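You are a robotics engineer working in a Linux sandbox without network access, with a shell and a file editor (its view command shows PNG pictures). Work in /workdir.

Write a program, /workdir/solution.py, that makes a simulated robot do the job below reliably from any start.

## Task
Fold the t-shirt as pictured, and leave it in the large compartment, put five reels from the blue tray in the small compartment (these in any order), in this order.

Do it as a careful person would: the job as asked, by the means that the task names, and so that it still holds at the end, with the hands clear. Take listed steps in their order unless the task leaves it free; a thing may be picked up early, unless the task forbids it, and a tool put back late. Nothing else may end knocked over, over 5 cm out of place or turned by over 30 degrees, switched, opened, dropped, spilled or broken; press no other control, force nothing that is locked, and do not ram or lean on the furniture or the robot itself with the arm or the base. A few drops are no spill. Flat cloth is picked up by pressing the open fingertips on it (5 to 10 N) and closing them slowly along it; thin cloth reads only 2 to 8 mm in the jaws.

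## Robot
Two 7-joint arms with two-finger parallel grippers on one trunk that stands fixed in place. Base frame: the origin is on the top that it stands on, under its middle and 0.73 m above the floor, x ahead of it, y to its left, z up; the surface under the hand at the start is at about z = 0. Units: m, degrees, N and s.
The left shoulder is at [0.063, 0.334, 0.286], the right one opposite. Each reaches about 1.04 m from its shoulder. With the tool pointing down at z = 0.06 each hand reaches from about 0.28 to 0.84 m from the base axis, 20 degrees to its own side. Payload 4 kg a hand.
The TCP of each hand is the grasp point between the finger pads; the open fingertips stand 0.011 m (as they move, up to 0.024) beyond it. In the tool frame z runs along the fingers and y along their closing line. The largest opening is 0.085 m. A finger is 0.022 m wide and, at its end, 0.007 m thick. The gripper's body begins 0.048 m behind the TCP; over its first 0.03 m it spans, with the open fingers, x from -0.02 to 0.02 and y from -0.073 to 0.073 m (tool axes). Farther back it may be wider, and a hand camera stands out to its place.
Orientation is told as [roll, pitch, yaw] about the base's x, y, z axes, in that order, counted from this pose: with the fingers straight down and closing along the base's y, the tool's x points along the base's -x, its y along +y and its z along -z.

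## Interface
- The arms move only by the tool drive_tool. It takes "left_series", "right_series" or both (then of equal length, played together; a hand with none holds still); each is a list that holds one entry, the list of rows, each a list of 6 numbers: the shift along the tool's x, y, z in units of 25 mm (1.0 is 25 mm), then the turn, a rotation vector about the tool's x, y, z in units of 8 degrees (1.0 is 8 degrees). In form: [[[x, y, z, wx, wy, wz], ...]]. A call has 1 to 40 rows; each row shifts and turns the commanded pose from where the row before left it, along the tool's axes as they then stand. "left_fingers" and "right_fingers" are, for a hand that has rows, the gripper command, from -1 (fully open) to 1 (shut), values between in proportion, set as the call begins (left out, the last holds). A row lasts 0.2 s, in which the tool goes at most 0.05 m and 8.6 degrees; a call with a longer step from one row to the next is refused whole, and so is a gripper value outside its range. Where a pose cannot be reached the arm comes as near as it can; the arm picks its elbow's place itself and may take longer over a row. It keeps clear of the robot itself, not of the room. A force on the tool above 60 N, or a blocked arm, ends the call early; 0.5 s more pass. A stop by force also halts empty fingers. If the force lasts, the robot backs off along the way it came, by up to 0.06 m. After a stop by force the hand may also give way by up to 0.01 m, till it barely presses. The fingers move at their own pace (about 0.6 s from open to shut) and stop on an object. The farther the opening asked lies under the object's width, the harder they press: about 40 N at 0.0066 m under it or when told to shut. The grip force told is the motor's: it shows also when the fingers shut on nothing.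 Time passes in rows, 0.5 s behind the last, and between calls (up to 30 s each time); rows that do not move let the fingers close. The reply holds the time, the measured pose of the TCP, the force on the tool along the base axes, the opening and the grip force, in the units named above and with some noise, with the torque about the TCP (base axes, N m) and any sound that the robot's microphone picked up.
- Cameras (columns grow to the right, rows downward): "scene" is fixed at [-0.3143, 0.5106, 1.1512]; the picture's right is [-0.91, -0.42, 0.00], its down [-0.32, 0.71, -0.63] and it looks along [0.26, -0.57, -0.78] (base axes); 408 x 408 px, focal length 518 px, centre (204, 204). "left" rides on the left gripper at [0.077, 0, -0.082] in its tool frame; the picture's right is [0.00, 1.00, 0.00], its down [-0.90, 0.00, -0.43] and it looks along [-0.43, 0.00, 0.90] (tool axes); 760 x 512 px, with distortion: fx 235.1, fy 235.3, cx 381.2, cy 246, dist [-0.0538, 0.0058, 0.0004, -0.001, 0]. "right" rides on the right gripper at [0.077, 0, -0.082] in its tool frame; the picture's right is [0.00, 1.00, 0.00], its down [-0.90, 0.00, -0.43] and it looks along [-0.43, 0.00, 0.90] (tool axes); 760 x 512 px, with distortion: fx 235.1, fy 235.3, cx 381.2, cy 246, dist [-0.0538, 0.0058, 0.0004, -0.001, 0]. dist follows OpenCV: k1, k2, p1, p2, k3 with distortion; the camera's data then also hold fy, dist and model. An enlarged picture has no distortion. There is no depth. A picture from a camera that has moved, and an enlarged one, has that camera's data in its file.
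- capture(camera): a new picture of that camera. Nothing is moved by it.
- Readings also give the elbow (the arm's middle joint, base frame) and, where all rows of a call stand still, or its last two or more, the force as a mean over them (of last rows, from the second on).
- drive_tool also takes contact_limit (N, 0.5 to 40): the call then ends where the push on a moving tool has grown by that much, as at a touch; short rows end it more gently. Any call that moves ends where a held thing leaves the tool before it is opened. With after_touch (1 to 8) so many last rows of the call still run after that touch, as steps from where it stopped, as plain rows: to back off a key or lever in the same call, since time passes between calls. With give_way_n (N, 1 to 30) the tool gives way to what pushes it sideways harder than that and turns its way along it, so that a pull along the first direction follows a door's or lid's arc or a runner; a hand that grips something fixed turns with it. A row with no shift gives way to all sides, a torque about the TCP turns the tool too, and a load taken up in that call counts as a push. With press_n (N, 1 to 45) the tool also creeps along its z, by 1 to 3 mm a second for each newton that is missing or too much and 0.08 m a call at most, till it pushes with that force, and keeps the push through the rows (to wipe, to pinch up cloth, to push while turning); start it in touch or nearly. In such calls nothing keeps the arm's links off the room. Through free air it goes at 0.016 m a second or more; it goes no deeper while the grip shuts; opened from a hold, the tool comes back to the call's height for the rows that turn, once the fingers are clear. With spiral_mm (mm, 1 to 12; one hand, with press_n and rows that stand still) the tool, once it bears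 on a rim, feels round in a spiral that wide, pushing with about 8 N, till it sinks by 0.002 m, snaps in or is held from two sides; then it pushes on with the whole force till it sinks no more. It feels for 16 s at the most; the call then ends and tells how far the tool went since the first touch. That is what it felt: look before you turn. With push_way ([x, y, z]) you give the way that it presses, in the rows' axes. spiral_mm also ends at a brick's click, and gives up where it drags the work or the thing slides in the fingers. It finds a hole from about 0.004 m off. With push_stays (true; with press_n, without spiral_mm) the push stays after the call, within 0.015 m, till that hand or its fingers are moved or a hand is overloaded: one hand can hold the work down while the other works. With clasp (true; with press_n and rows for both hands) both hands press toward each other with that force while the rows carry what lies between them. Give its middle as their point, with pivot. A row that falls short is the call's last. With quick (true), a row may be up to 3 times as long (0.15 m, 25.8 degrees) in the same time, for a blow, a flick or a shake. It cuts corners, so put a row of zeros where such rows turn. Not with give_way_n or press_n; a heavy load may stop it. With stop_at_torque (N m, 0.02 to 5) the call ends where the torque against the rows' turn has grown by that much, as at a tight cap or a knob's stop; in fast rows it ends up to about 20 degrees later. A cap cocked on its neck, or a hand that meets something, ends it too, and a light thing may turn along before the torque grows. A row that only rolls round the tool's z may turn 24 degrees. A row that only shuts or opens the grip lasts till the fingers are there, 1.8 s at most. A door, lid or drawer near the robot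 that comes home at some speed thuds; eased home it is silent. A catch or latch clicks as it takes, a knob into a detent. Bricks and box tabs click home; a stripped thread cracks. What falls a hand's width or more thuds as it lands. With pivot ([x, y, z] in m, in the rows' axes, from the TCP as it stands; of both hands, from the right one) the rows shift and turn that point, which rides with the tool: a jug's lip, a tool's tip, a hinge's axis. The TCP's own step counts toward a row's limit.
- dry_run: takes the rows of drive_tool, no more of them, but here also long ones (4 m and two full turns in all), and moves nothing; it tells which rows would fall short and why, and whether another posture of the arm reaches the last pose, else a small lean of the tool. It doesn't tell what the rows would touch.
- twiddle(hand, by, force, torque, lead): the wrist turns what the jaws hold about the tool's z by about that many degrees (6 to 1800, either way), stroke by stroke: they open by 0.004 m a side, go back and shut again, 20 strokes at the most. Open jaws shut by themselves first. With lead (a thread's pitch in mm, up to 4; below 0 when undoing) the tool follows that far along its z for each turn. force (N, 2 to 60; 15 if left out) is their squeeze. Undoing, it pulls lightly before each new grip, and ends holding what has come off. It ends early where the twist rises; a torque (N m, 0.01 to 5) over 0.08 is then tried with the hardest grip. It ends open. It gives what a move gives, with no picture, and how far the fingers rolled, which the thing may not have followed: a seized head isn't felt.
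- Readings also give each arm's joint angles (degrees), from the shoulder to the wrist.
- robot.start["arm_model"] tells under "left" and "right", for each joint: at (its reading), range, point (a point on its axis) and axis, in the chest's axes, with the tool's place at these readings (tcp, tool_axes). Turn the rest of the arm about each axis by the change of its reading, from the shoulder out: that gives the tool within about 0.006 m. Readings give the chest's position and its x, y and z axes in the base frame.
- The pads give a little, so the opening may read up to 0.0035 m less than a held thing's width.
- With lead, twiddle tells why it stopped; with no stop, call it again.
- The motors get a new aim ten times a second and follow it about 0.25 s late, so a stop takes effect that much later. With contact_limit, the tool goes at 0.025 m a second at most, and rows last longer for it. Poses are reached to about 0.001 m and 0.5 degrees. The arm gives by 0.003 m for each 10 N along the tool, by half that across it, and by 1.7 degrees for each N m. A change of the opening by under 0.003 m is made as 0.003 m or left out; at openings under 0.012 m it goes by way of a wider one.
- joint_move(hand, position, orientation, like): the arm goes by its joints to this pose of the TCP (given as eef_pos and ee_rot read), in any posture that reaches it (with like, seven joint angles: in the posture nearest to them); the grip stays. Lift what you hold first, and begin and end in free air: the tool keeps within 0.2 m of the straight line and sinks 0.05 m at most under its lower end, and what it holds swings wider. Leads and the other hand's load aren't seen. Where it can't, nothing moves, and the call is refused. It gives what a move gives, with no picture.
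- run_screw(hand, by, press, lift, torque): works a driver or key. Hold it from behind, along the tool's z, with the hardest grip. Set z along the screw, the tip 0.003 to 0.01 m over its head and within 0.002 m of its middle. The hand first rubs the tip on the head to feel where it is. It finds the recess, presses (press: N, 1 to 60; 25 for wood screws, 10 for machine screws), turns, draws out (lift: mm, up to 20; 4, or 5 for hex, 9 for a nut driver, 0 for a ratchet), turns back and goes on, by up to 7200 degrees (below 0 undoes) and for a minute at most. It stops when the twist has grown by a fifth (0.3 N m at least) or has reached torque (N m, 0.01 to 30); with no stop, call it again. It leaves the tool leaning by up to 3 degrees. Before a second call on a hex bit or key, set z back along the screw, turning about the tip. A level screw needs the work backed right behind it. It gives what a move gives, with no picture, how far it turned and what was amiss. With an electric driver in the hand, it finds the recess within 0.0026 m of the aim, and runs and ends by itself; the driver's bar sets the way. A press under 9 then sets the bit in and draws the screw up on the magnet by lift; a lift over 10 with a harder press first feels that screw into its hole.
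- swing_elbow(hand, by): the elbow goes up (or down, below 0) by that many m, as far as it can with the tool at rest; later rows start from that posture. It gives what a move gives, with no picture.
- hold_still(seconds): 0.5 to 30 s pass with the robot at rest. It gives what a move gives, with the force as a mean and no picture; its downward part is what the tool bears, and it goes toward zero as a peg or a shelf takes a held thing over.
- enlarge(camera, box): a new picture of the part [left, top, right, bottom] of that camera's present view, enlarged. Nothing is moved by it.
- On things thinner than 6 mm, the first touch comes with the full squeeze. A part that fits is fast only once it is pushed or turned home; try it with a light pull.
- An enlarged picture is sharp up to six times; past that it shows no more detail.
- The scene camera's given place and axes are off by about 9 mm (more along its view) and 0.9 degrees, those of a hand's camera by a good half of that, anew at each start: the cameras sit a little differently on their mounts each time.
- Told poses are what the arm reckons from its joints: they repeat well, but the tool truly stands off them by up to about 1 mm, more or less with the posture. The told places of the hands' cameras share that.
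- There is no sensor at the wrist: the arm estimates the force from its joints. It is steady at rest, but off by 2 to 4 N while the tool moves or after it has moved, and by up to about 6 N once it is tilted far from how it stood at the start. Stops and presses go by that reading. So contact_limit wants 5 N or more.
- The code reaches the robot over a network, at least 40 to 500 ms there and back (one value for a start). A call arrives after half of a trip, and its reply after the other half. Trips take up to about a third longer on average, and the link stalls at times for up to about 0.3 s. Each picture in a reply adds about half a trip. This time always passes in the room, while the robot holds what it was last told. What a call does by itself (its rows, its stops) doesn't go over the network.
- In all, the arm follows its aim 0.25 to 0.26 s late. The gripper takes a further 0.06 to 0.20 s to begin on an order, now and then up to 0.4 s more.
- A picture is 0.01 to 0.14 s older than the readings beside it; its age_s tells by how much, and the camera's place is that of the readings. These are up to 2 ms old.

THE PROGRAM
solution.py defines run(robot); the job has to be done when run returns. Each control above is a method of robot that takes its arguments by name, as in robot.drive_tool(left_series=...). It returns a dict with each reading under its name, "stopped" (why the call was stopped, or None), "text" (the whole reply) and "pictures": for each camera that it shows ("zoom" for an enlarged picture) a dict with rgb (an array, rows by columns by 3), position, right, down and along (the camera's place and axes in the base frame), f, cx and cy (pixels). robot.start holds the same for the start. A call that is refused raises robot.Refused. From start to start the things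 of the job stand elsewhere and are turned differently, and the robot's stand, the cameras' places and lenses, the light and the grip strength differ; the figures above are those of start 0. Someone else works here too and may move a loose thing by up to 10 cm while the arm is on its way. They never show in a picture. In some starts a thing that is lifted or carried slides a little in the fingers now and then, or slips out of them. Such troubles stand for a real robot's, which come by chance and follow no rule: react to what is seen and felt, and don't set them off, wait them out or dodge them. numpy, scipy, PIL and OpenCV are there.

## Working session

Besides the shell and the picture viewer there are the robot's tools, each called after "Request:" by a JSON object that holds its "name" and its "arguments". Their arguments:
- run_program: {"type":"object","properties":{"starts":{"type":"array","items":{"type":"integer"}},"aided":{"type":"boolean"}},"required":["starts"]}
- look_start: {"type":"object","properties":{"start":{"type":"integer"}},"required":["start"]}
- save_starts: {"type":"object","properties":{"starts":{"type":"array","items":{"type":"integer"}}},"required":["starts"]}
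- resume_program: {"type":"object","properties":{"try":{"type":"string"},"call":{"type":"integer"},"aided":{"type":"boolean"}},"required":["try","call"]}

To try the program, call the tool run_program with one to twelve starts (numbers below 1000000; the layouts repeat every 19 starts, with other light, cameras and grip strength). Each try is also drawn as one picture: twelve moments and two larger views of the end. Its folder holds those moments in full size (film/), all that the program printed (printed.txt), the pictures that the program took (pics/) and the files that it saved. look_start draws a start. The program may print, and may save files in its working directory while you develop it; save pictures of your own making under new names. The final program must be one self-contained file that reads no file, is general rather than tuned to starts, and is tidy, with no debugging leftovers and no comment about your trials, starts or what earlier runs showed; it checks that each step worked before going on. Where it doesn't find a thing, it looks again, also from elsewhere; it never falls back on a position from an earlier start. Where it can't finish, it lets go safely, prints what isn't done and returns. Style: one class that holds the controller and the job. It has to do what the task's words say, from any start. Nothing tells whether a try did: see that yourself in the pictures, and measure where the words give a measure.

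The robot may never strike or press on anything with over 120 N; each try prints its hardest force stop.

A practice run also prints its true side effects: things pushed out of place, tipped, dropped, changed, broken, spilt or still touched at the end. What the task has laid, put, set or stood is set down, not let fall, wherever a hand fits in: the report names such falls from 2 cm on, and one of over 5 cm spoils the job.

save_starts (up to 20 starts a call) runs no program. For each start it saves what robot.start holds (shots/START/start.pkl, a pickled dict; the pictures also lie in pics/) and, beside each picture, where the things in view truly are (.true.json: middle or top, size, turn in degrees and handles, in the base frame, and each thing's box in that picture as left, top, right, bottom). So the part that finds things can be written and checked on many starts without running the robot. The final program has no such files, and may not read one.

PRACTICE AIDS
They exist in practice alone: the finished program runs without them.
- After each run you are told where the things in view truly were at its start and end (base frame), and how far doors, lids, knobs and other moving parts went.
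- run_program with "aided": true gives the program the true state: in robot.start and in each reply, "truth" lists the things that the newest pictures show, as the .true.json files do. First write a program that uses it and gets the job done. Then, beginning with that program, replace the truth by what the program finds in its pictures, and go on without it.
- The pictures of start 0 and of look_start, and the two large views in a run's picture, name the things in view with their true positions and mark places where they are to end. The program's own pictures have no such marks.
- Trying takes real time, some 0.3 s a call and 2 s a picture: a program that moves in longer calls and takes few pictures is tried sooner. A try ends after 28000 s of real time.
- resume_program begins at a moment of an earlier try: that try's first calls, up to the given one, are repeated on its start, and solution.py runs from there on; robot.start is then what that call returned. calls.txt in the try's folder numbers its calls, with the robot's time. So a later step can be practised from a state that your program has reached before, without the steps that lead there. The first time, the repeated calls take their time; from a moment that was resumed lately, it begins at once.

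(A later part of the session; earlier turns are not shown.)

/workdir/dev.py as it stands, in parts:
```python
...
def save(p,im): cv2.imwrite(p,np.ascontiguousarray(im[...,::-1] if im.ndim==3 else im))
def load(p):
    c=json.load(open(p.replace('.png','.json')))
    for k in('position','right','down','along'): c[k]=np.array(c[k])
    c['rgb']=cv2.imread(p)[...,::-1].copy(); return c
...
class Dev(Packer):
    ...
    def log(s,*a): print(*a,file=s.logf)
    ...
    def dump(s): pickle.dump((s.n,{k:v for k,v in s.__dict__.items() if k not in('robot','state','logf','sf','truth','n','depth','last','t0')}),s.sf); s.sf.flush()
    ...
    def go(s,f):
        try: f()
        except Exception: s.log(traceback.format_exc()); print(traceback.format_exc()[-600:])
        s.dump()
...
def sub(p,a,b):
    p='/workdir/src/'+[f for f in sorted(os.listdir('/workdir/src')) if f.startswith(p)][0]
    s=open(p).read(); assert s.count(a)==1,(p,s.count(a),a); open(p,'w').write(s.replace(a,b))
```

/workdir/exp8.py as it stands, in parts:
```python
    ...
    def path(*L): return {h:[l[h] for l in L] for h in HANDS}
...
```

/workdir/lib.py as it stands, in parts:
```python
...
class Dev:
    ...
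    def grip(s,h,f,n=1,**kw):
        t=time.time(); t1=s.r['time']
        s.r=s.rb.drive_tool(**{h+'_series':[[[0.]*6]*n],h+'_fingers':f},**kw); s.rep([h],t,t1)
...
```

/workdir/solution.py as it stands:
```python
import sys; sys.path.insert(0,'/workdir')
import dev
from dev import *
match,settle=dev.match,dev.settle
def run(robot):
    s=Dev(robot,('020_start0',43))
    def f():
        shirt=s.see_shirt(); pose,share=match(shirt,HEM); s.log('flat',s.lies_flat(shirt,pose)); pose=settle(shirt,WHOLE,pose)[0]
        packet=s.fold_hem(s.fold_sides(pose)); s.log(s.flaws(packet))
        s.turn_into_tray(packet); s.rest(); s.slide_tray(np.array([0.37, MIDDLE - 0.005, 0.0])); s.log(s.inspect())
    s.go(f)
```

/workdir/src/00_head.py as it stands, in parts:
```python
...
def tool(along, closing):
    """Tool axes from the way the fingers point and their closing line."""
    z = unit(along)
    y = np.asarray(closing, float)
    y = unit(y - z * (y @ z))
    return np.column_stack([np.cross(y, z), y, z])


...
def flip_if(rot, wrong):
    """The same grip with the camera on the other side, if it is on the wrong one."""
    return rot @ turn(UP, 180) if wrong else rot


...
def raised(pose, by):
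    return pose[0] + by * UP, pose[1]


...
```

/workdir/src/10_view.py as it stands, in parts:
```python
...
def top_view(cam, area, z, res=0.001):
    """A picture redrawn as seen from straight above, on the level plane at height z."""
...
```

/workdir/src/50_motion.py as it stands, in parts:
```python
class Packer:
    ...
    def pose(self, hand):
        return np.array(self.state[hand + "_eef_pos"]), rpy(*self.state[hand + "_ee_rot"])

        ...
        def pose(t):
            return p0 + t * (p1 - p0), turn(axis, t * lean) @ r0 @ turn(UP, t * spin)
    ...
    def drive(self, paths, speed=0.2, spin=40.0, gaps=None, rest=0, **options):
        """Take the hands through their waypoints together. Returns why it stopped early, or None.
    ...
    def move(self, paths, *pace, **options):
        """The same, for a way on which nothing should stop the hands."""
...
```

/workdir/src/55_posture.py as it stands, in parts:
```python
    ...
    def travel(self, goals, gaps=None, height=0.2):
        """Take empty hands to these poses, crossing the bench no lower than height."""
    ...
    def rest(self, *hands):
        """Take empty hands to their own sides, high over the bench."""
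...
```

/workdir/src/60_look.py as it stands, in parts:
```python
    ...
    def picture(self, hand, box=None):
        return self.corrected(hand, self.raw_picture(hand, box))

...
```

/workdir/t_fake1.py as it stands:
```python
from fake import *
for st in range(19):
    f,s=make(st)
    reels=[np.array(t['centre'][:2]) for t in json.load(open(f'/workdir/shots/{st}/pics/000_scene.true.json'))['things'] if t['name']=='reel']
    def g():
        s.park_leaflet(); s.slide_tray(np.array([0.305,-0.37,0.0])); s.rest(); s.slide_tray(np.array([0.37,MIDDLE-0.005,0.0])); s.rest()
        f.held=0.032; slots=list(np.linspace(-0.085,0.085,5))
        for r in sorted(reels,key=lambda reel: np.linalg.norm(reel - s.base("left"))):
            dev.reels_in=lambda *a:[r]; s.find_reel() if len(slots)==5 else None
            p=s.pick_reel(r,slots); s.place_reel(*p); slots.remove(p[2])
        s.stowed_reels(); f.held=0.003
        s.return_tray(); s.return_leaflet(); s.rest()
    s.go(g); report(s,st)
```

View /workdir/w/m.png

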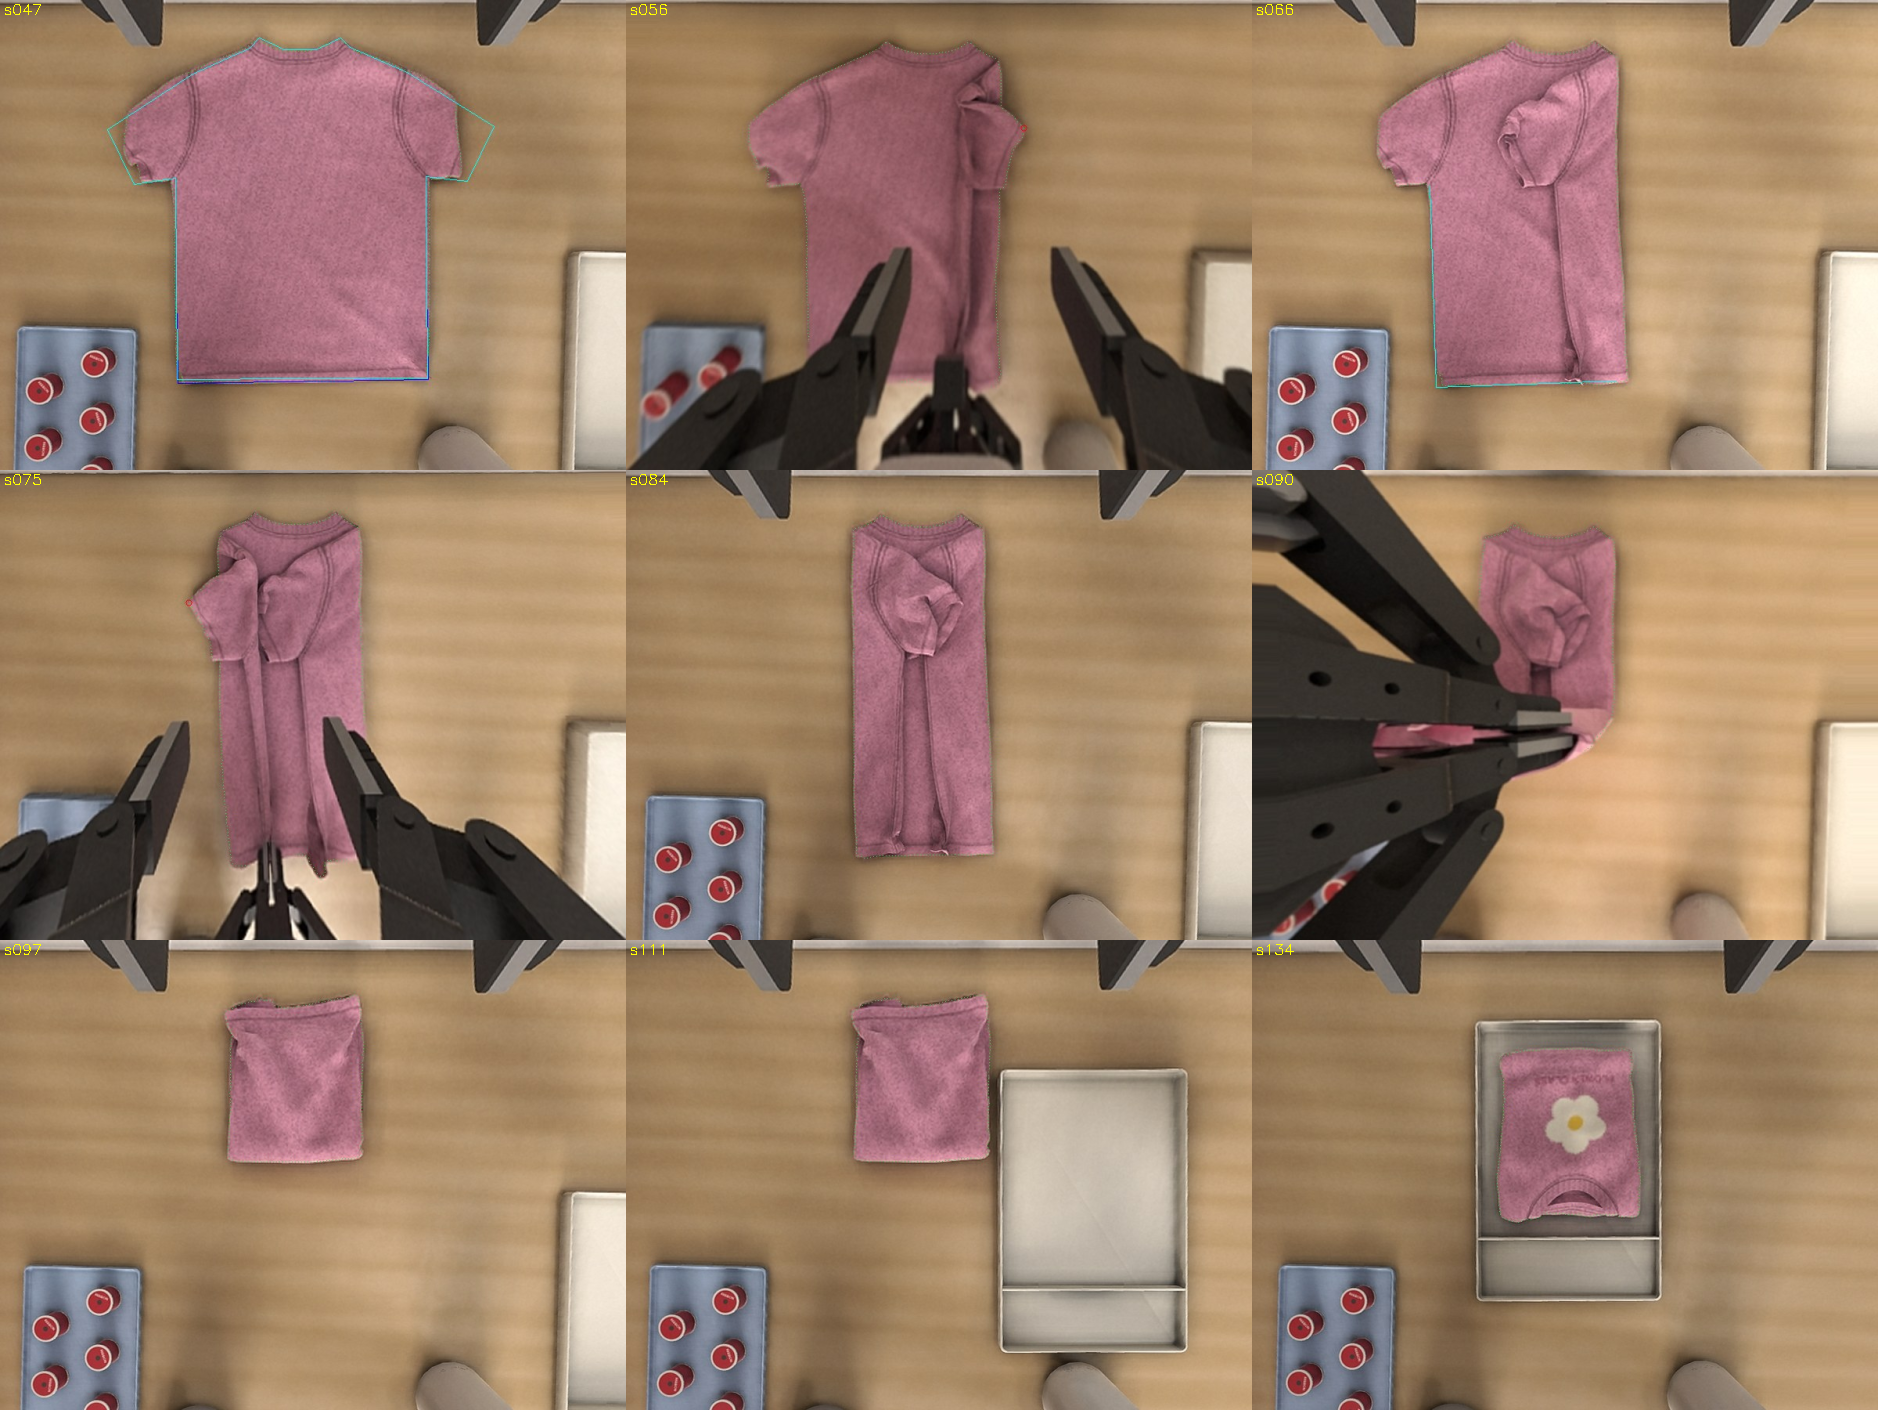

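```bash
cd /workdir && tail -2 runs/021_start0/calls.txt; cat > exp14.py <<'E'
import sys; sys.path.insert(0,'/workdir')
import dev
from dev import *
def stereo(s,c,tag):
    P=[]
    for dx,dy in((0,0),(0,0.07),(0,-0.07),(0.06,0),(-0.06,0)):
        s.travel({'left':(np.array([c[0]+dx+0.0,c[1]+dy,0.22]),rpy(0,0,0))},{'left':OPEN})
        p=s.picture('left',[180,20,580,300]); p.pop('tint'); P.append(p)
    pickle.dump(P,open(f'st_{tag}.pkl','wb'))
def side(s,c):
    r=tool([0,-1,-0.55],[1,0,0]); r=flip_if(r,r[2,0]<0)
    s.travel({'left':(np.array([c[0],c[1]+0.2,0.06]),r)}); s.picture('left',[230,100,530,300])
def run(robot):
    s=Dev(robot,('021_start0',134))
    def f():
        stereo(s,(0.41,-0.155),'a'); side(s,(0.41,-0.155)); s.rest()
    s.go(f)
E
cp exp14.py solution.py
```

```text
133 288.2 s drive_tool
134 288.3 s enlarge
```

Request:
{"name": "resume_program", "arguments": {"try": "021_start0", "call": 134, "aided": true}}

```text
start 0: the program ran to its end; ended at 302 s after 13 calls; force stops 0; side effects: kit tray was pushed out of place; picture: runs/022_start0/film.png
truly, at the start (base frame, m): pink t-shirt middle [0.192, -0.151, 0.032], its own corners (two of the hem, then the upper outer ends) [[0.113, -0.155, 0.001], [0.185, -0.146, 0.001], [0.241, -0.249, 0.001], [0.137, -0.074, 0.001]], the middle of its top edge [0.276, -0.173, 0.005], 21% lying open; reel middle [0.089, 0.185, 0.015], turned 173.0 degrees; small compartment top [0.011, -0.583, 0.004], turned -92.0 degrees; reel middle [0.053, 0.12, 0.015], turned 148.0 degrees; reel middle [0.159, 0.183, 0.015], turned -137.0 degrees; reel middle [0.192, 0.116, 0.015], turned -112.0 degrees; reel middle [0.122, 0.118, 0.015], turned -162.0 degrees; folding leaflet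 middle [0.509, -0.284, 0.133], turned -86.0 degrees; kit tray middle [0.148, -0.587, 0.011], turned -92.0 degrees
truly, at the end (base frame, m): large compartment top [0.407, -0.154, 0.004], turned -90.0 degrees; pink t-shirt middle [0.406, -0.155, 0.02], its own corners (two of the hem, then the upper outer ends) [[0.316, -0.193, 0.009], [0.317, -0.105, 0.009], [0.382, -0.193, 0.031], [0.374, -0.124, 0.019]], the middle of its top edge [0.299, -0.157, 0.011], 25% lying open; reel middle [0.089, 0.185, 0.015], turned 173.0 degrees; small compartment top [0.231, -0.154, 0.004], turned -90.0 degrees; reel middle [0.053, 0.12, 0.015], turned 148.0 degrees; reel middle [0.159, 0.183, 0.015], turned -137.0 degrees; reel middle [0.192, 0.116, 0.015], turned -112.0 degrees; reel middle [0.122, 0.118, 0.015], turned -162.0 degrees; blue tray middle [0.123, 0.151, 0.005], turned -92.0 degrees
```

```bash
cd /workdir; cat > t_st.py <<'E'
from dev import *
import sys
def heights(P,area,zs=np.arange(0,0.07,0.001)):
    cost=[]
    for z in zs:
        V=[top_view(c,area,z) for c in P]
        G=[]
        for v in V:
            g=np.log(v.rgb.astype(np.float32).mean(-1)+4); g=cv2.GaussianBlur(g,(0,0),0.7)-cv2.GaussianBlur(g,(0,0),3); g/=np.sqrt(cv2.GaussianBlur(g*g,(0,0),4))+1e-3; G.append(np.where(v.seen,g,np.nan))
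        cost.append(cv2.GaussianBlur(np.nan_to_num(np.nanvar(G,axis=0,ddof=1),nan=1.0).astype(np.float32),(0,0),4))
    return zs[np.argmin(cost,axis=0)],V[0]
if __name__=='__main__':
    import warnings; warnings.simplefilter('ignore')
    P=pickle.load(open(sys.argv[1],'rb')); area=(0.27,0.55,-0.28,-0.03)
    H,v=heights(P,area); v=top_view(P[0],area,0.03)
    print((H[30:260:15,35:220:15]*1000).round().astype(int))
    im=np.hstack([v.rgb,cv2.applyColorMap(np.clip(H*5000,0,255).astype(np.uint8),cv2.COLORMAP_JET)[...,::-1]]); im=cv2.resize(im,None,fx=1.8,fy=1.8)
    side=cv2.imread(sorted(glob.glob(os.path.dirname(sys.argv[1])+'/pics/*zoom.png'))[-1])[...,::-1]
    save('w/m.png',np.hstack([im,side[:im.shape[0]]]))
E
python3 t_st.py runs/022_start0/st_a.pkl
```

```text
[[11 18 20 21 41 42 39 35 23 40 42 25 18]
 [30 41 44 26 24 24 23 28 28 66 38 43 22]
 [25 30 31 30 31 32 32 36 36 37 36 32 24]
 [20 24 25 30 33 34 34 35 35 33 31 23 20]
 [21 27 28 30 32 34 32 33 33 31 30 26 21]
 [23 28 27 26 29 27 30 34 34 31 30 26 24]
 [24 31 27 26 28 27 31 37 33 33 32 31 25]
 [26 32 28 27 29 28 31 38 36 37 37 32 26]
 [24 35 31 31 33 35 35 37 41 40 39 34 27]
 [25 37 35 35 37 36 37 40 43 42 40 35 27]
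 [25 38 38 39 40 39 39 41 42 41 38 35 29]
 [25 34 37 40 42 42 42 41 39 35 33 33 69]
 [27 32 34 39 40 39 39 36 34 33 33 35 69]
 [27 33 34 37 36 32 28 31 32 35 35 34 25]
 [23 31 33 34 32 29 28 30 32 35 35 31 22]
 [20 21 22 25 18 13 12 14 14 27 26 20 18]]
```

View /workdir/w/m.png

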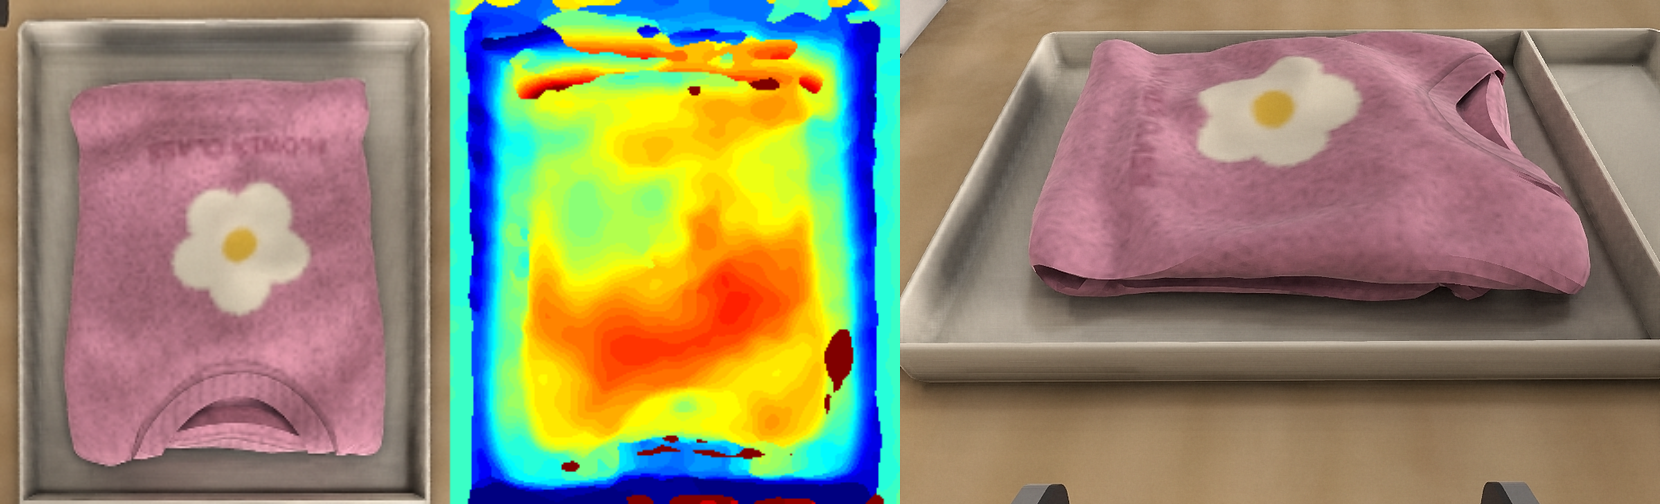

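```bash
cd /workdir && python3 - <<'E'
from dev import sub
sub('50','''    def finger_command(''','''    def feel_to(self, hand, goal):
        """Go gently to a pose, unless the hand is stopped twice by a touch. Returns how far off it ends."""
        for _ in range(2):
            if not self.drive({hand: [goal]}, contact_limit=10):
                break
        return np.linalg.norm(self.pose(hand)[0] - goal[0])

    def finger_command(''')
sub('65','''            if not self.drive({"right": [grip]}, contact_limit=10):''','''            if self.feel_to("right", grip) < 0.005:''')
sub('80','''        if not self.drive({"left": [grip]}, contact_limit=8):''','''        if self.feel_to("left", grip) < 0.004:''')
sub('80','''        self.move({"left": [raised(grip, 0.05)]}, 0.15)
''','''        self.move({"left": [raised(grip, CARRY)]}, 0.15)
''')
sub('80','''at((0.27, 0.03), grip[0][2] + 0.05)''','''at((0.26, 0.03), grip[0][2] + CARRY)''')
sub('80','''[turned, raised(there, 0.06)]''','''[turned, raised(there, CARRY)]''')
sub('80','''        self.move({"left": [raised(there, 0.06), raised(there, 0.025)]}, 0.1)
        if self.drive({"left": [raised(there, 0.0005)]}, contact_limit=8) and self.pose("left")[0][2] > there[0][2] + 0.012:
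''','''        self.move({"left": [raised(there, CARRY), raised(there, 0.03)]}, 0.1)
        if self.feel_to("left", raised(there, 0.0005)) > 0.014:
''')
sub('00','''HAND_OVER =''','''CARRY = 0.038                       # how high a reel is lifted on its way
HAND_OVER =''')
E
python3 t_fake2.py 2>&1 | cut -c1-250; python3 t_fake1.py 2>&1 | grep -v "slide_leaflet.*SHORT right" | cut -c1-260 | grep -v '^  [0-9]*s$' | tr '\n' '~' | sed 's/~  /\n  /g; s/~/ /g' | head -30
cat > exp15.py <<'E'
import sys; sys.path.insert(0,'/workdir')
import dev
from dev import *
dev.PATIENCE=480
def run(robot):
    s=Dev(robot); s.go(s.work)
E
grep -n "PATIENCE" src/*.py; cp exp15.py solution.py
```

```text
shake 49s
shake1 31s
hem 18s
sleeves 16s
angle 90.0
swap 39s
sides 56s
[]
['its print is not on top']
fold hem
  114s
  >> pinch @1 4s {left:([0.184,-0.075,0.02 | #2 6s/0 r [184,-209,53] [0,20,90] F[0,0,0] g34.0 q[55,29,-7,140,25,30, |    !! ['SHORT right 0.016']
[ 0.17815454 -0.149997   -0.00176615]
spread 7s
0 1 181s 2 3 185s 4 5 184s 6 179s 7 181s 8
  >> slide_leaflet @1 4s left [0.448,-0.54 | #2 6s/0 l [309,149,127] [67,57,165] F[0,0,0] g50.0 q[-12,63,20,140,-72 |    !! ['SHORT left 0.007']
  >> slide_leaflet @132 167s left [0.356,- | #142 183s/2 l [269,149,247] [67,57,165] F[0,0,0] g50.0 q[-25,36,10,145 |    !! ['SHORT left 0.036']
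  >> slide_leaflet @132 167s left [0.356,- | #143 185s/2 l [330,170,330] [0,0,180] F[0,0,0] g50.0 q[9,1,-21,100,0,7 |    !! ['SHORT left 0.008'] 9 181s 10 11 12 181s 13 183s 14 15 16 184s 17 18 src/00_head.py:29:PATIENCE = 1700                     # no new attempt on the shirt begins after so many seconds
src/70_spread.py:189:        while self.state["time"] < PATIENCE:
src/75_fold.py:139:            last = self.state["time"] > PATIENCE - 400
```

```bash
cd /workdir && python3 - <<'E'
from dev import sub
sub('75','> PATIENCE - 400','> 0.75 * PATIENCE')
sub('65','''        self.move({hand: [self.pose(hand)[0] + [-0.04, 0.0, 0.12]]})
''','''        self.drive({hand: [raised(self.pose(hand), 0.1)]})
''')
E
python3 t_fake1.py 2>&1 | grep -v "slide_leaflet.*SHORT right" | cut -c1-260 | grep -v '^  [0-9]*s$' | tr '\n' '~' | sed 's/~  /\n  /g; s/~/ /g' | head -30
```

```text
0 1 2 3 4 5 6 7 8
  >> slide_leaflet @1 4s left [0.448,-0.54 | #2 6s/0 l [309,149,127] [67,57,165] F[0,0,0] g50.0 q[-12,63,20,140,-72 |    !! ['SHORT left 0.007'] 9 10 11 12 13 14 15 16 17 18 
```

Request:
{"name": "run_program", "arguments": {"starts": [19,20,21,22,23,24,25,26,27,28,29,30], "aided": true}}

```text
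start 19: the program ran to its end; ended at 605 s after 261 calls; force stops 0; side effects: none; picture: runs/023_start19/film.png
truly, at the start (base frame, m): large compartment top [0.187, -0.588, 0.004], turned -92.0 degrees; pink t-shirt middle [0.192, -0.151, 0.032], its own corners (two of the hem, then the upper outer ends) [[0.113, -0.155, 0.001], [0.185, -0.146, 0.001], [0.241, -0.249, 0.001], [0.137, -0.074, 0.001]], the middle of its top edge [0.276, -0.173, 0.005], 21% lying open; reel middle [0.089, 0.185, 0.015], turned 173.0 degrees; small compartment top [0.011, -0.583, 0.004], turned -92.0 degrees; reel middle [0.053, 0.12, 0.015], turned 148.0 degrees; reel middle [0.159, 0.183, 0.015], turned -137.0 degrees; reel middle [0.191, 0.116, 0.015], turned -112.0 degrees; reel middle [0.122, 0.118, 0.015], turned -162.0 degrees; folding leaflet middle [0.509, -0.284, 0.133], turned -86.0 degrees; kit tray middle [0.148, -0.587, 0.011], turned -92.0 degrees
truly, at the end (base frame, m): large compartment top [0.187, -0.588, 0.004], turned -92.0 degrees; pink t-shirt middle [0.42, -0.032, 0.014], its own corners (two of the hem, then the upper outer ends) [[0.512, -0.154, 0.004], [0.318, -0.095, 0.01], [0.534, 0.177, 0.011], [0.273, -0.184, 0.005]], the middle of its top edge [0.326, 0.067, 0.002], 46% lying open; reel middle [0.089, 0.185, 0.015], turned 173.0 degrees; small compartment top [0.011, -0.583, 0.004], turned -92.0 degrees; reel middle [0.053, 0.12, 0.015], turned 148.0 degrees; reel middle [0.159, 0.183, 0.015], turned -137.0 degrees; reel middle [0.191, 0.116, 0.015], turned -112.0 degrees; reel middle [0.122, 0.118, 0.015], turned -162.0 degrees; kit tray middle [0.148, -0.587, 0.011], turned -92.0 degrees; folding leaflet middle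 [0.51, -0.284, 0.133], turned -86.0 degrees; blue tray middle [0.123, 0.151, 0.005], turned -92.0 degrees
Trying again: the sides did not fold straight
Not done: folding the shirt into the large compartment (the shirt would not lie flat).
The job is not finished.

start 20: the program ran to its end; ended at 66 s after 29 calls; force stops 0; side effects: none; picture: runs/023_start20/film.png
truly, at the start (base frame, m): large compartment top [0.274, -0.602, 0.004], turned -100.0 degrees; pink t-shirt middle [0.186, -0.169, 0.032], its own corners (two of the hem, then the upper outer ends) [[0.265, -0.165, 0.001], [0.193, -0.174, 0.001], [0.137, -0.071, 0.001], [0.241, -0.246, 0.001]], the middle of its top edge [0.102, -0.147, 0.005], 20% lying open; reel middle [0.122, 0.089, 0.015], turned 155.0 degrees; reel middle [0.22, 0.165, 0.015], turned -130.0 degrees; reel middle [0.151, 0.158, 0.015], turned -180.0 degrees; reel middle [0.26, 0.102, 0.015], turned -105.0 degrees; reel middle [0.191, 0.096, 0.015], turned -155.0 degrees; folding leaflet middle [0.467, -0.178, 0.133], turned -90.0 degrees; kit tray middle [0.236, -0.595, 0.011], turned -100.0 degrees
truly, at the end (base frame, m): large compartment top [0.274, -0.602, 0.004], turned -100.0 degrees; pink t-shirt middle [0.186, -0.169, 0.032], its own corners (two of the hem, then the upper outer ends) [[0.265, -0.165, 0.001], [0.193, -0.174, 0.001], [0.137, -0.071, 0.001], [0.241, -0.246, 0.001]], the middle of its top edge [0.102, -0.147, 0.005], 20% lying open; reel middle [0.122, 0.089, 0.015], turned 155.0 degrees; small compartment top [0.101, -0.571, 0.004], turned -100.0 degrees; reel middle [0.22, 0.165, 0.015], turned -130.0 degrees; reel middle [0.151, 0.158, 0.015], turned -180.0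 degrees; reel middle [0.26, 0.102, 0.015], turned -105.0 degrees; reel middle [0.191, 0.096, 0.015], turned -155.0 degrees; kit tray middle [0.236, -0.595, 0.011], turned -100.0 degrees; blue tray middle [0.188, 0.129, 0.005], turned -85.0 degrees; folding leaflet middle [0.467, -0.178, 0.133], turned -90.0 degrees
Not done: moving the leaflet aside (the left hand fell short of its goal).
The job is not finished.
Not done: putting the leaflet back (the left hand fell short of its goal).

start 21: the program ran to its end; ended at 536 s after 221 calls; force stops 0; side effects: none; picture: runs/023_start21/film.png
truly, at the start (base frame, m): large compartment top [0.199, -0.581, 0.004], turned -98.0 degrees; pink t-shirt middle [0.192, -0.151, 0.032], its own corners (two of the hem, then the upper outer ends) [[0.113, -0.155, 0.001], [0.185, -0.146, 0.001], [0.241, -0.249, 0.001], [0.137, -0.074, 0.001]], the middle of its top edge [0.276, -0.173, 0.005], 21% lying open; reel middle [0.212, 0.081, 0.015], turned -163.0 degrees; small compartment top [0.025, -0.557, 0.004], turned -98.0 degrees; reel middle [0.143, 0.084, 0.015], turned 147.0 degrees; reel middle [0.25, 0.145, 0.015], turned -138.0 degrees; reel middle [0.181, 0.148, 0.015], turned 172.0 degrees; reel middle [0.281, 0.077, 0.015], turned -113.0 degrees; folding leaflet middle [0.526, -0.262, 0.133], turned -88.0 degrees; kit tray middle [0.16, -0.575, 0.011], turned -98.0 degrees
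truly, at the end (base frame, m): large compartment top [0.199, -0.581, 0.004], turned -98.0 degrees; pink t-shirt middle [0.313, -0.135, 0.009], its own corners (two of the hem, then the upper outer ends) [[0.21, -0.302, 0.013], [0.191, -0.002, 0.01], [0.439, 0.068, 0.002], [0.427, -0.296, 0.012]], the middle of its top edge [0.414, -0.053, 0.02], 61% lying open; reel middle [0.212, 0.081, 0.015], turned -163.0 degrees; small compartment top [0.025, -0.557, 0.004], turned -98.0 degrees; reel middle [0.143, 0.084, 0.015], turned 147.0 degrees; reel middle [0.25, 0.145, 0.015], turned -138.0 degrees; reel middle [0.181, 0.148, 0.015], turned 172.0 degrees; reel middle [0.281, 0.077, 0.015], turned -113.0 degrees; blue tray middle [0.214, 0.114, 0.005], turned -93.0 degrees; kit tray middle [0.16, -0.575, 0.011], turned -98.0 degrees; folding leaflet middle [0.526, -0.262, 0.133], turned -87.0 degrees
Trying again: the left hand fell short of its goal
Trying again: the left hand fell short of its goal
Trying again: a corner of the shirt is not where it should be
Trying again: a corner of the shirt is not where it should be
Not done: folding the shirt into the large compartment (the shirt would not lie flat).
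The job is not finished.

start 22: the program ran to its end; ended at 608 s after 260 calls; force stops 0; side effects: none; picture: runs/023_start22/film.png
truly, at the start (base frame, m): large compartment top [0.232, -0.529, 0.004], turned -82.0 degrees; pink t-shirt middle [0.186, -0.169, 0.032], its own corners (two of the hem, then the upper outer ends) [[0.265, -0.165, 0.001], [0.193, -0.174, 0.001], [0.137, -0.071, 0.001], [0.241, -0.246, 0.001]], the middle of its top edge [0.102, -0.147, 0.005], 20% lying open; reel middle [0.061, 0.152, 0.015], turned 136.0 degrees; small compartment top [0.058, -0.555, 0.004], turned -82.0 degrees; reel middle [0.11, 0.208, 0.015], turned 161.0 degrees; reel middle [0.177, 0.191, 0.015], turned -149.0 degrees; reel middle [0.195, 0.119, 0.015], turned -124.0 degrees; reel middle [0.128, 0.135, 0.015], turned -174.0 degrees; folding leaflet middle [0.525, -0.19, 0.133], turned -88.0 degrees; blue tray middle [0.136, 0.167, 0.005], turned -104.0 degrees; kit tray middle [0.194, -0.535, 0.011], turned -82.0 degrees
truly, at the end (base frame, m): large compartment top [0.232, -0.529, 0.004], turned -82.0 degrees; pink t-shirt middle [0.484, 0.079, 0.015], its own corners (two of the hem, then the upper outer ends) [[0.529, 0.345, 0.002], [0.321, 0.131, 0.01], [0.474, -0.049, 0.008], [0.404, 0.088, 0.005]], the middle of its top edge [0.528, -0.059, 0.029], 43% lying open; reel middle [0.061, 0.152, 0.015], turned 136.0 degrees; small compartment top [0.058, -0.555, 0.004], turned -82.0 degrees; reel middle [0.11, 0.208, 0.015], turned 161.0 degrees; reel middle [0.177, 0.191, 0.015], turned -149.0 degrees; reel middle [0.195, 0.119, 0.015], turned -124.0 degrees; reel middle [0.128, 0.135, 0.015], turned -174.0 degrees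; kit tray middle [0.194, -0.535, 0.011], turned -82.0 degrees; blue tray middle [0.136, 0.167, 0.005], turned -104.0 degrees
Trying again: the left hand fell short of its goal
Not done: folding the shirt into the large compartment (the shirt would not lie flat).
The job is not finished.
Not done: putting the leaflet back (the leaflet is not where it was seen).

start 23: the program ran to its end; ended at 610 s after 261 calls; force stops 0; side effects: none; picture: runs/023_start23/film.png
truly, at the start (base frame, m): large compartment top [0.245, -0.592, 0.004], turned -90.0 degrees; pink t-shirt middle [0.186, -0.169, 0.032], its own corners (two of the hem, then the upper outer ends) [[0.265, -0.164, 0.001], [0.193, -0.174, 0.001], [0.137, -0.071, 0.001], [0.241, -0.246, 0.001]], the middle of its top edge [0.102, -0.147, 0.005], 20% lying open; reel middle [0.232, 0.114, 0.015], turned -110.0 degrees; small compartment top [0.069, -0.592, 0.004], turned -90.0 degrees; reel middle [0.163, 0.114, 0.015], turned -160.0 degrees; reel middle [0.128, 0.18, 0.015], turned 175.0 degrees; reel middle [0.094, 0.114, 0.015], turned 150.0 degrees; reel middle [0.198, 0.18, 0.015], turned -135.0 degrees; folding leaflet middle [0.518, -0.234, 0.133], turned -98.0 degrees; kit tray middle [0.206, -0.592, 0.011], turned -90.0 degrees; blue tray middle [0.163, 0.147, 0.005], turned -90.0 degrees
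truly, at the end (base frame, m): large compartment top [0.245, -0.592, 0.004], turned -90.0 degrees; pink t-shirt middle [0.463, -0.157, 0.007], its own corners (two of the hem, then the upper outer ends) [[0.253, 0.007, 0.002], [0.275, -0.3, 0.003], [0.606, -0.372, 0.015], [0.549, 0.07, 0.011]], the middle of its top edge [0.474, -0.171, 0.006], 70% lying open; reel middle [0.232, 0.114, 0.015], turned -110.0 degrees; small compartment top [0.069, -0.592, 0.004], turned -90.0 degrees; reel middle [0.163, 0.114, 0.015], turned -160.0 degrees; reel middle [0.128, 0.18, 0.015], turned 175.0 degrees; reel middle [0.094, 0.114, 0.015], turned 150.0 degrees; reel middle [0.198, 0.18, 0.015], turned -135.0 degrees; folding leaflet middle [0.548, -0.539, 0.133], turned -90.0 degrees; kit tray middle [0.206, -0.592, 0.011], turned -90.0 degrees; blue tray middle [0.163, 0.147, 0.005], turned -90.0 degrees
Trying again: the right hand fell short of its goal
Trying again: the right hand fell short of its goal
Trying again: the right hand fell short of its goal
Trying again: the right hand fell short of its goal
Not done: folding the shirt into the large compartment (the shirt would not lie flat).
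The job is not finished.
Not done: putting the leaflet back (the leaflet is not where it was seen).

start 24: the program ran to its end; ended at 609 s after 261 calls; force stops 0; side effects: none; picture: runs/023_start24/film.png
truly, at the start (base frame, m): large compartment top [0.212, -0.538, 0.004], turned -85.0 degrees; pink t-shirt middle [0.192, -0.151, 0.032], its own corners (two of the hem, then the upper outer ends) [[0.113, -0.155, 0.001], [0.185, -0.146, 0.001], [0.241, -0.249, 0.001], [0.137, -0.074, 0.001]], the middle of its top edge [0.276, -0.173, 0.005], 21% lying open; reel middle [0.092, 0.211, 0.015], turned 166.0 degrees; small compartment top [0.036, -0.553, 0.004], turned -85.0 degrees; reel middle [0.16, 0.2, 0.015], turned -144.0 degrees; reel middle [0.184, 0.13, 0.015], turned -119.0 degrees; reel middle [0.115, 0.14, 0.015], turned -169.0 degrees; reel middle [0.047, 0.151, 0.015], turned 141.0 degrees; folding leaflet middle [0.489, -0.298, 0.133], turned -85.0 degrees; kit tray middle [0.173, -0.541, 0.011], turned -85.0 degrees; blue tray middle [0.121, 0.173, 0.005], turned -99.0 degrees
truly, at the end (base frame, m): large compartment top [0.212, -0.538, 0.004], turned -85.0 degrees; pink t-shirt middle [0.349, -0.079, 0.012], its own corners (two of the hem, then the upper outer ends) [[0.213, -0.306, 0.002], [0.177, -0.005, 0.007], [0.457, 0.04, 0.001], [0.4, -0.091, 0.001]], the middle of its top edge [0.512, -0.086, 0.004], 58% lying open; reel middle [0.092, 0.211, 0.015], turned 166.0 degrees; small compartment top [0.036, -0.553, 0.004], turned -85.0 degrees; reel middle [0.16, 0.2, 0.015], turned -144.0 degrees; reel middle [0.184, 0.13, 0.015], turned -119.0 degrees; reel middle [0.115, 0.14, 0.015], turned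 -169.0 degrees; reel middle [0.047, 0.151, 0.015], turned 141.0 degrees; kit tray middle [0.173, -0.541, 0.011], turned -85.0 degrees; folding leaflet middle [0.488, -0.3, 0.133], turned -85.0 degrees; blue tray middle [0.121, 0.173, 0.005], turned -99.0 degrees
Trying again: the left hand fell short of its goal
Trying again: the left hand fell short of its goal
Trying again: the right hand fell short of its goal
Trying again: the left hand fell short of its goal
Trying again: the left hand fell short of its goal
Trying again: the left hand fell short of its goal
Trying again: the left hand fell short of its goal
Trying again: the left hand fell short of its goal
Trying again: the right hand fell short of its goal
Trying again: the right hand fell short of its goal
Trying again: the right hand fell short of its goal
Trying again: the right hand fell short of its goal
Not done: folding the shirt into the large compartment (the shirt would not lie flat).
The job is not finished.
Not done: putting the leaflet back (the leaflet is not where it was seen).

start 25: the program ran to its end; ended at 362 s after 172 calls; force stops 0; side effects: none; picture: runs/023_start25/film.png
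truly, at the start (base frame, m): large compartment top [0.223, -0.587, 0.004], turned -96.0 degrees; pink t-shirt middle [0.192, -0.151, 0.032], its own corners (two of the hem, then the upper outer ends) [[0.113, -0.155, 0.001], [0.185, -0.146, 0.001], [0.241, -0.249, 0.001], [0.137, -0.074, 0.001]], the middle of its top edge [0.276, -0.173, 0.005], 21% lying open; reel middle [0.179, 0.182, 0.015], turned 145.0 degrees; reel middle [0.176, 0.108, 0.015], turned 170.0 degrees; reel middle [0.239, 0.148, 0.015], turned -165.0 degrees; reel middle [0.116, 0.142, 0.015], turned 120.0 degrees; reel middle [0.236, 0.074, 0.015], turned -140.0 degrees; folding leaflet middle [0.518, -0.328, 0.133], turned -99.0 degrees; kit tray middle [0.185, -0.583, 0.011], turned -96.0 degrees
truly, at the end (base frame, m): large compartment top [0.223, -0.587, 0.004], turned -96.0 degrees; pink t-shirt middle [0.443, -0.053, 0.016], its own corners (two of the hem, then the upper outer ends) [[0.553, -0.078, 0.002], [0.558, -0.044, 0.01], [0.453, -0.079, 0.027], [0.447, 0.003, 0.011]], the middle of its top edge [0.545, -0.063, 0.002], 23% lying open; reel middle [0.179, 0.182, 0.015], turned 145.0 degrees; small compartment top [0.048, -0.569, 0.004], turned -96.0 degrees; reel middle [0.176, 0.108, 0.015], turned 170.0 degrees; reel middle [0.239, 0.148, 0.015], turned -165.0 degrees; reel middle [0.116, 0.142, 0.015], turned 120.0 degrees; reel middle [0.236, 0.074, 0.015], turned -140.0 degrees; blue tray middle [0.192, 0.137, 0.005], turned -120.0 degrees; kit tray middle [0.185, -0.583, 0.011], turned -96.0 degrees; folding leaflet middle [0.523, -0.318, 0.133], turned -93.0 degrees
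Trying again: the right hand fell short of its goal
Not done: folding the shirt into the large compartment (the left hand fell short of its goal).
The job is not finished.

start 26: the program ran to its end; ended at 632 s after 275 calls; force stops 0; side effects: none; picture: runs/023_start26/film.png
truly, at the start (base frame, m): large compartment top [0.263, -0.609, 0.004], turned -91.0 degrees; pink t-shirt middle [0.186, -0.169, 0.032], its own corners (two of the hem, then the upper outer ends) [[0.265, -0.164, 0.001], [0.193, -0.174, 0.001], [0.137, -0.071, 0.001], [0.241, -0.246, 0.001]], the middle of its top edge [0.102, -0.147, 0.005], 20% lying open; reel middle [0.259, 0.098, 0.015], turned -135.0 degrees; small compartment top [0.087, -0.606, 0.004], turned -91.0 degrees; reel middle [0.133, 0.156, 0.015], turned 125.0 degrees; reel middle [0.196, 0.127, 0.015], turned 175.0 degrees; reel middle [0.192, 0.202, 0.015], turned 150.0 degrees; reel middle [0.255, 0.173, 0.015], turned -160.0 degrees; folding leaflet middle [0.487, -0.19, 0.133], turned -88.0 degrees; kit tray middle [0.224, -0.608, 0.011], turned -91.0 degrees
truly, at the end (base frame, m): large compartment top [0.263, -0.609, 0.004], turned -91.0 degrees; pink t-shirt middle [0.42, 0.027, 0.016], its own corners (two of the hem, then the upper outer ends) [[0.389, -0.156, 0.003], [0.292, 0.018, 0.006], [0.527, 0.21, 0.009], [0.482, -0.062, 0.007]], the middle of its top edge [0.426, 0.066, 0.05], 38% lying open; reel middle [0.259, 0.098, 0.015], turned -135.0 degrees; small compartment top [0.087, -0.606, 0.004], turned -91.0 degrees; reel middle [0.133, 0.156, 0.015], turned 125.0 degrees; reel middle [0.196, 0.127, 0.015], turned 175.0 degrees; reel middle [0.192, 0.202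, 0.015], turned 150.0 degrees; reel middle [0.255, 0.173, 0.015], turned -160.0 degrees; blue tray middle [0.21, 0.157, 0.005], turned -115.0 degrees; kit tray middle [0.224, -0.608, 0.011], turned -91.0 degrees; folding leaflet middle [0.487, -0.191, 0.133], turned -87.0 degrees
Trying again: the left hand fell short of its goal
Trying again: the left hand fell short of its goal
Not done: folding the shirt into the large compartment (the shirt would not lie flat).
The job is not finished.
Not done: putting the leaflet back (the leaflet is not where it was seen).

start 27: the program ran to its end; ended at 105 s after 71 calls; force stops 0; side effects: none; picture: runs/023_start27/film.png
truly, at the start (base frame, m): large compartment top [0.233, -0.557, 0.004], turned -93.0 degrees; pink t-shirt middle [0.186, -0.169, 0.032], its own corners (two of the hem, then the upper outer ends) [[0.265, -0.164, 0.001], [0.193, -0.174, 0.001], [0.137, -0.071, 0.001], [0.241, -0.246, 0.001]], the middle of its top edge [0.102, -0.147, 0.005], 20% lying open; reel middle [0.091, 0.098, 0.015], turned 149.0 degrees; small compartment top [0.057, -0.549, 0.004], turned -93.0 degrees; reel middle [0.23, 0.095, 0.015], turned -111.0 degrees; reel middle [0.127, 0.163, 0.015], turned 174.0 degrees; reel middle [0.196, 0.162, 0.015], turned -136.0 degrees; reel middle [0.16, 0.096, 0.015], turned -161.0 degrees; folding leaflet middle [0.451, -0.158, 0.133], turned -78.0 degrees; kit tray middle [0.194, -0.556, 0.011], turned -93.0 degrees
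truly, at the end (base frame, m): large compartment top [0.233, -0.557, 0.004], turned -93.0 degrees; pink t-shirt middle [0.186, -0.169, 0.032], its own corners (two of the hem, then the upper outer ends) [[0.265, -0.164, 0.001], [0.193, -0.174, 0.001], [0.137, -0.071, 0.001], [0.241, -0.246, 0.001]], the middle of its top edge [0.102, -0.147, 0.005], 20% lying open; reel middle [0.091, 0.098, 0.015], turned 149.0 degrees; small compartment top [0.057, -0.549, 0.004], turned -93.0 degrees; reel middle [0.23, 0.095, 0.015], turned -111.0 degrees; reel middle [0.127, 0.163, 0.015], turned 174.0 degrees; reel middle [0.196, 0.162, 0.015], turned -136.0 degrees; reel middle [0.16, 0.096, 0.015], turned -161.0 degrees; kit tray middle [0.194, -0.556, 0.011], turned -93.0 degrees; blue tray middle [0.161, 0.129, 0.005], turned -91.0 degrees; folding leaflet middle [0.452, -0.155, 0.133], turned -78.0 degrees
Not done: moving the leaflet aside (the leaflet did not follow the hand).
The job is not finished.

start 28: the program ran to its end; ended at 578 s after 236 calls; force stops 0; side effects: none; picture: runs/023_start28/film.png
truly, at the start (base frame, m): large compartment top [0.22, -0.566, 0.004], turned -77.0 degrees; pink t-shirt middle [0.186, -0.169, 0.032], its own corners (two of the hem, then the upper outer ends) [[0.265, -0.164, 0.001], [0.193, -0.174, 0.001], [0.137, -0.071, 0.001], [0.241, -0.246, 0.001]], the middle of its top edge [0.102, -0.147, 0.005], 20% lying open; reel middle [0.2, 0.21, 0.015], turned 167.0 degrees; small compartment top [0.048, -0.605, 0.004], turned -77.0 degrees; reel middle [0.293, 0.13, 0.015], turned -118.0 degrees; reel middle [0.225, 0.14, 0.015], turned -168.0 degrees; reel middle [0.156, 0.15, 0.015],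 turned 142.0 degrees; reel middle [0.268, 0.2, 0.015], turned -143.0 degrees; folding leaflet middle [0.521, -0.196, 0.133], turned -97.0 degrees; blue tray middle [0.229, 0.173, 0.005], turned -98.0 degrees; kit tray middle [0.182, -0.575, 0.011], turned -77.0 degrees
truly, at the end (base frame, m): large compartment top [0.22, -0.566, 0.004], turned -77.0 degrees; pink t-shirt middle [0.441, 0.082, 0.014], its own corners (two of the hem, then the upper outer ends) [[0.399, 0.333, 0.002], [0.294, 0.051, 0.008], [0.419, -0.046, 0.012], [0.369, 0.025, 0.018]], the middle of its top edge [0.533, -0.055, 0.006], 40% lying open; reel middle [0.2, 0.21, 0.015], turned 167.0 degrees; small compartment top [0.048, -0.605, 0.004], turned -77.0 degrees; reel middle [0.293, 0.13, 0.015], turned -118.0 degrees; reel middle [0.225, 0.14, 0.015], turned -168.0 degrees; reel middle [0.156, 0.15, 0.015], turned 142.0 degrees; reel middle [0.268, 0.2, 0.015], turned -143.0 degrees; blue tray middle [0.229, 0.173, 0.005], turned -98.0 degrees; kit tray middle [0.182, -0.575, 0.011], turned -77.0 degrees
Trying again: stopped in row 8 (left hand): the arm was blocked (arm near the other arm); the commanded pose is now the measured one
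Trying again: the left hand fell short of its goal
Trying again: the first side did not fold straight
Not done: folding the shirt into the large compartment (the shirt would not lie flat).
The job is not finished.

start 29: the program ran to its end; ended at 585 s after 245 calls; force stops 0; side effects: none; picture: runs/023_start29/film.png
truly, at the start (base frame, m): pink t-shirt middle [0.186, -0.169, 0.032], its own corners (two of the hem, then the upper outer ends) [[0.265, -0.165, 0.001], [0.193, -0.174, 0.001], [0.137, -0.071, 0.001], [0.241, -0.246, 0.001]], the middle of its top edge [0.102, -0.147, 0.005], 20% lying open; reel middle [0.287, 0.09, 0.015], turned -140.0 degrees; reel middle [0.166, 0.159, 0.015], turned 120.0 degrees; reel middle [0.289, 0.164, 0.015], turned -165.0 degrees; reel middle [0.227, 0.124, 0.015], turned 170.0 degrees; reel middle [0.229, 0.199, 0.015], turned 145.0 degrees; folding leaflet middle [0.506, -0.204, 0.133], turned -85.0 degrees; kit tray middle [0.158, -0.596, 0.011], turned -92.0 degrees; blue tray middle [0.243, 0.153, 0.005], turned -120.0 degrees
truly, at the end (base frame, m): large compartment top [0.197, -0.597, 0.004], turned -92.0 degrees; pink t-shirt middle [0.321, -0.056, 0.013], its own corners (two of the hem, then the upper outer ends) [[0.255, -0.285, 0.014], [0.17, 0.007, 0.011], [0.339, 0.057, 0.001], [0.397, -0.006, 0.027]], the middle of its top edge [0.449, 0.021, 0.022], 47% lying open; reel middle [0.287, 0.09, 0.015], turned -140.0 degrees; small compartment top [0.021, -0.592, 0.004], turned -92.0 degrees; reel middle [0.166, 0.159, 0.015], turned 120.0 degrees; reel middle [0.289, 0.164, 0.015], turned -165.0 degrees; reel middle [0.227, 0.124, 0.015], turned 170.0 degrees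; reel middle [0.229, 0.199, 0.015], turned 145.0 degrees; blue tray middle [0.243, 0.153, 0.005], turned -120.0 degrees; kit tray middle [0.158, -0.596, 0.011], turned -92.0 degrees; folding leaflet middle [0.506, -0.204, 0.133], turned -84.0 degrees
Trying again: a corner of the shirt is not where it should be
Trying again: a corner of the shirt is not where it should be
Not done: folding the shirt into the large compartment (the shirt would not lie flat).
The job is not finished.

start 30: the program ran to its end; ended at 502 s after 206 calls; force stops 0; side effects: none; picture: runs/023_start30/film.png
truly, at the start (base frame, m): large compartment top [0.249, -0.59, 0.004], turned -80.0 degrees; pink t-shirt middle [0.186, -0.169, 0.032], its own corners (two of the hem, then the upper outer ends) [[0.265, -0.165, 0.001], [0.193, -0.174, 0.001], [0.137, -0.071, 0.001], [0.241, -0.246, 0.001]], the middle of its top edge [0.102, -0.147, 0.005], 20% lying open; reel middle [0.188, 0.127, 0.015], turned -117.0 degrees; small compartment top [0.075, -0.619, 0.004], turned -80.0 degrees; reel middle [0.051, 0.144, 0.015], turned 143.0 degrees; reel middle [0.094, 0.205, 0.015], turned 168.0 degrees; reel middle [0.12, 0.135, 0.015], turned -167.0 degrees; reel middle [0.163, 0.196, 0.015], turned -142.0 degrees; folding leaflet middle [0.488, -0.153, 0.133], turned -83.0 degrees; kit tray middle [0.211, -0.596, 0.011], turned -80.0 degrees; blue tray middle [0.124, 0.168, 0.005], turned -97.0 degrees
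truly, at the end (base frame, m): large compartment top [0.249, -0.59, 0.004], turned -80.0 degrees; pink t-shirt middle [0.512, 0.248, 0.019], its own corners (two of the hem, then the upper outer ends) [[0.538, 0.181, 0.011], [0.532, 0.174, 0.007], [0.512, 0.111, 0.001], [0.52, 0.245, 0.005]], the middle of its top edge [0.53, 0.156, 0.006], 22% lying open; reel middle [0.188, 0.127, 0.015], turned -117.0 degrees; small compartment top [0.075, -0.619, 0.004], turned -80.0 degrees; reel middle [0.051, 0.144, 0.015], turned 143.0 degrees; reel middle [0.094, 0.205, 0.015], turned 168.0 degrees; reel middle [0.12, 0.135, 0.015], turned -167.0 degrees; reel middle [0.163, 0.196, 0.015], turned -142.0 degrees; kit tray middle [0.211, -0.596, 0.011], turned -80.0 degrees; blue tray middle [0.124, 0.168, 0.005], turned -97.0 degrees; folding leaflet middle [0.489, -0.152, 0.133], turned -82.0 degrees
Trying again: the right hand fell short of its goal
Trying again: the left hand fell short of its goal
Not done: folding the shirt into the large compartment (the left hand fell short of its goal).
The job is not finished.
```

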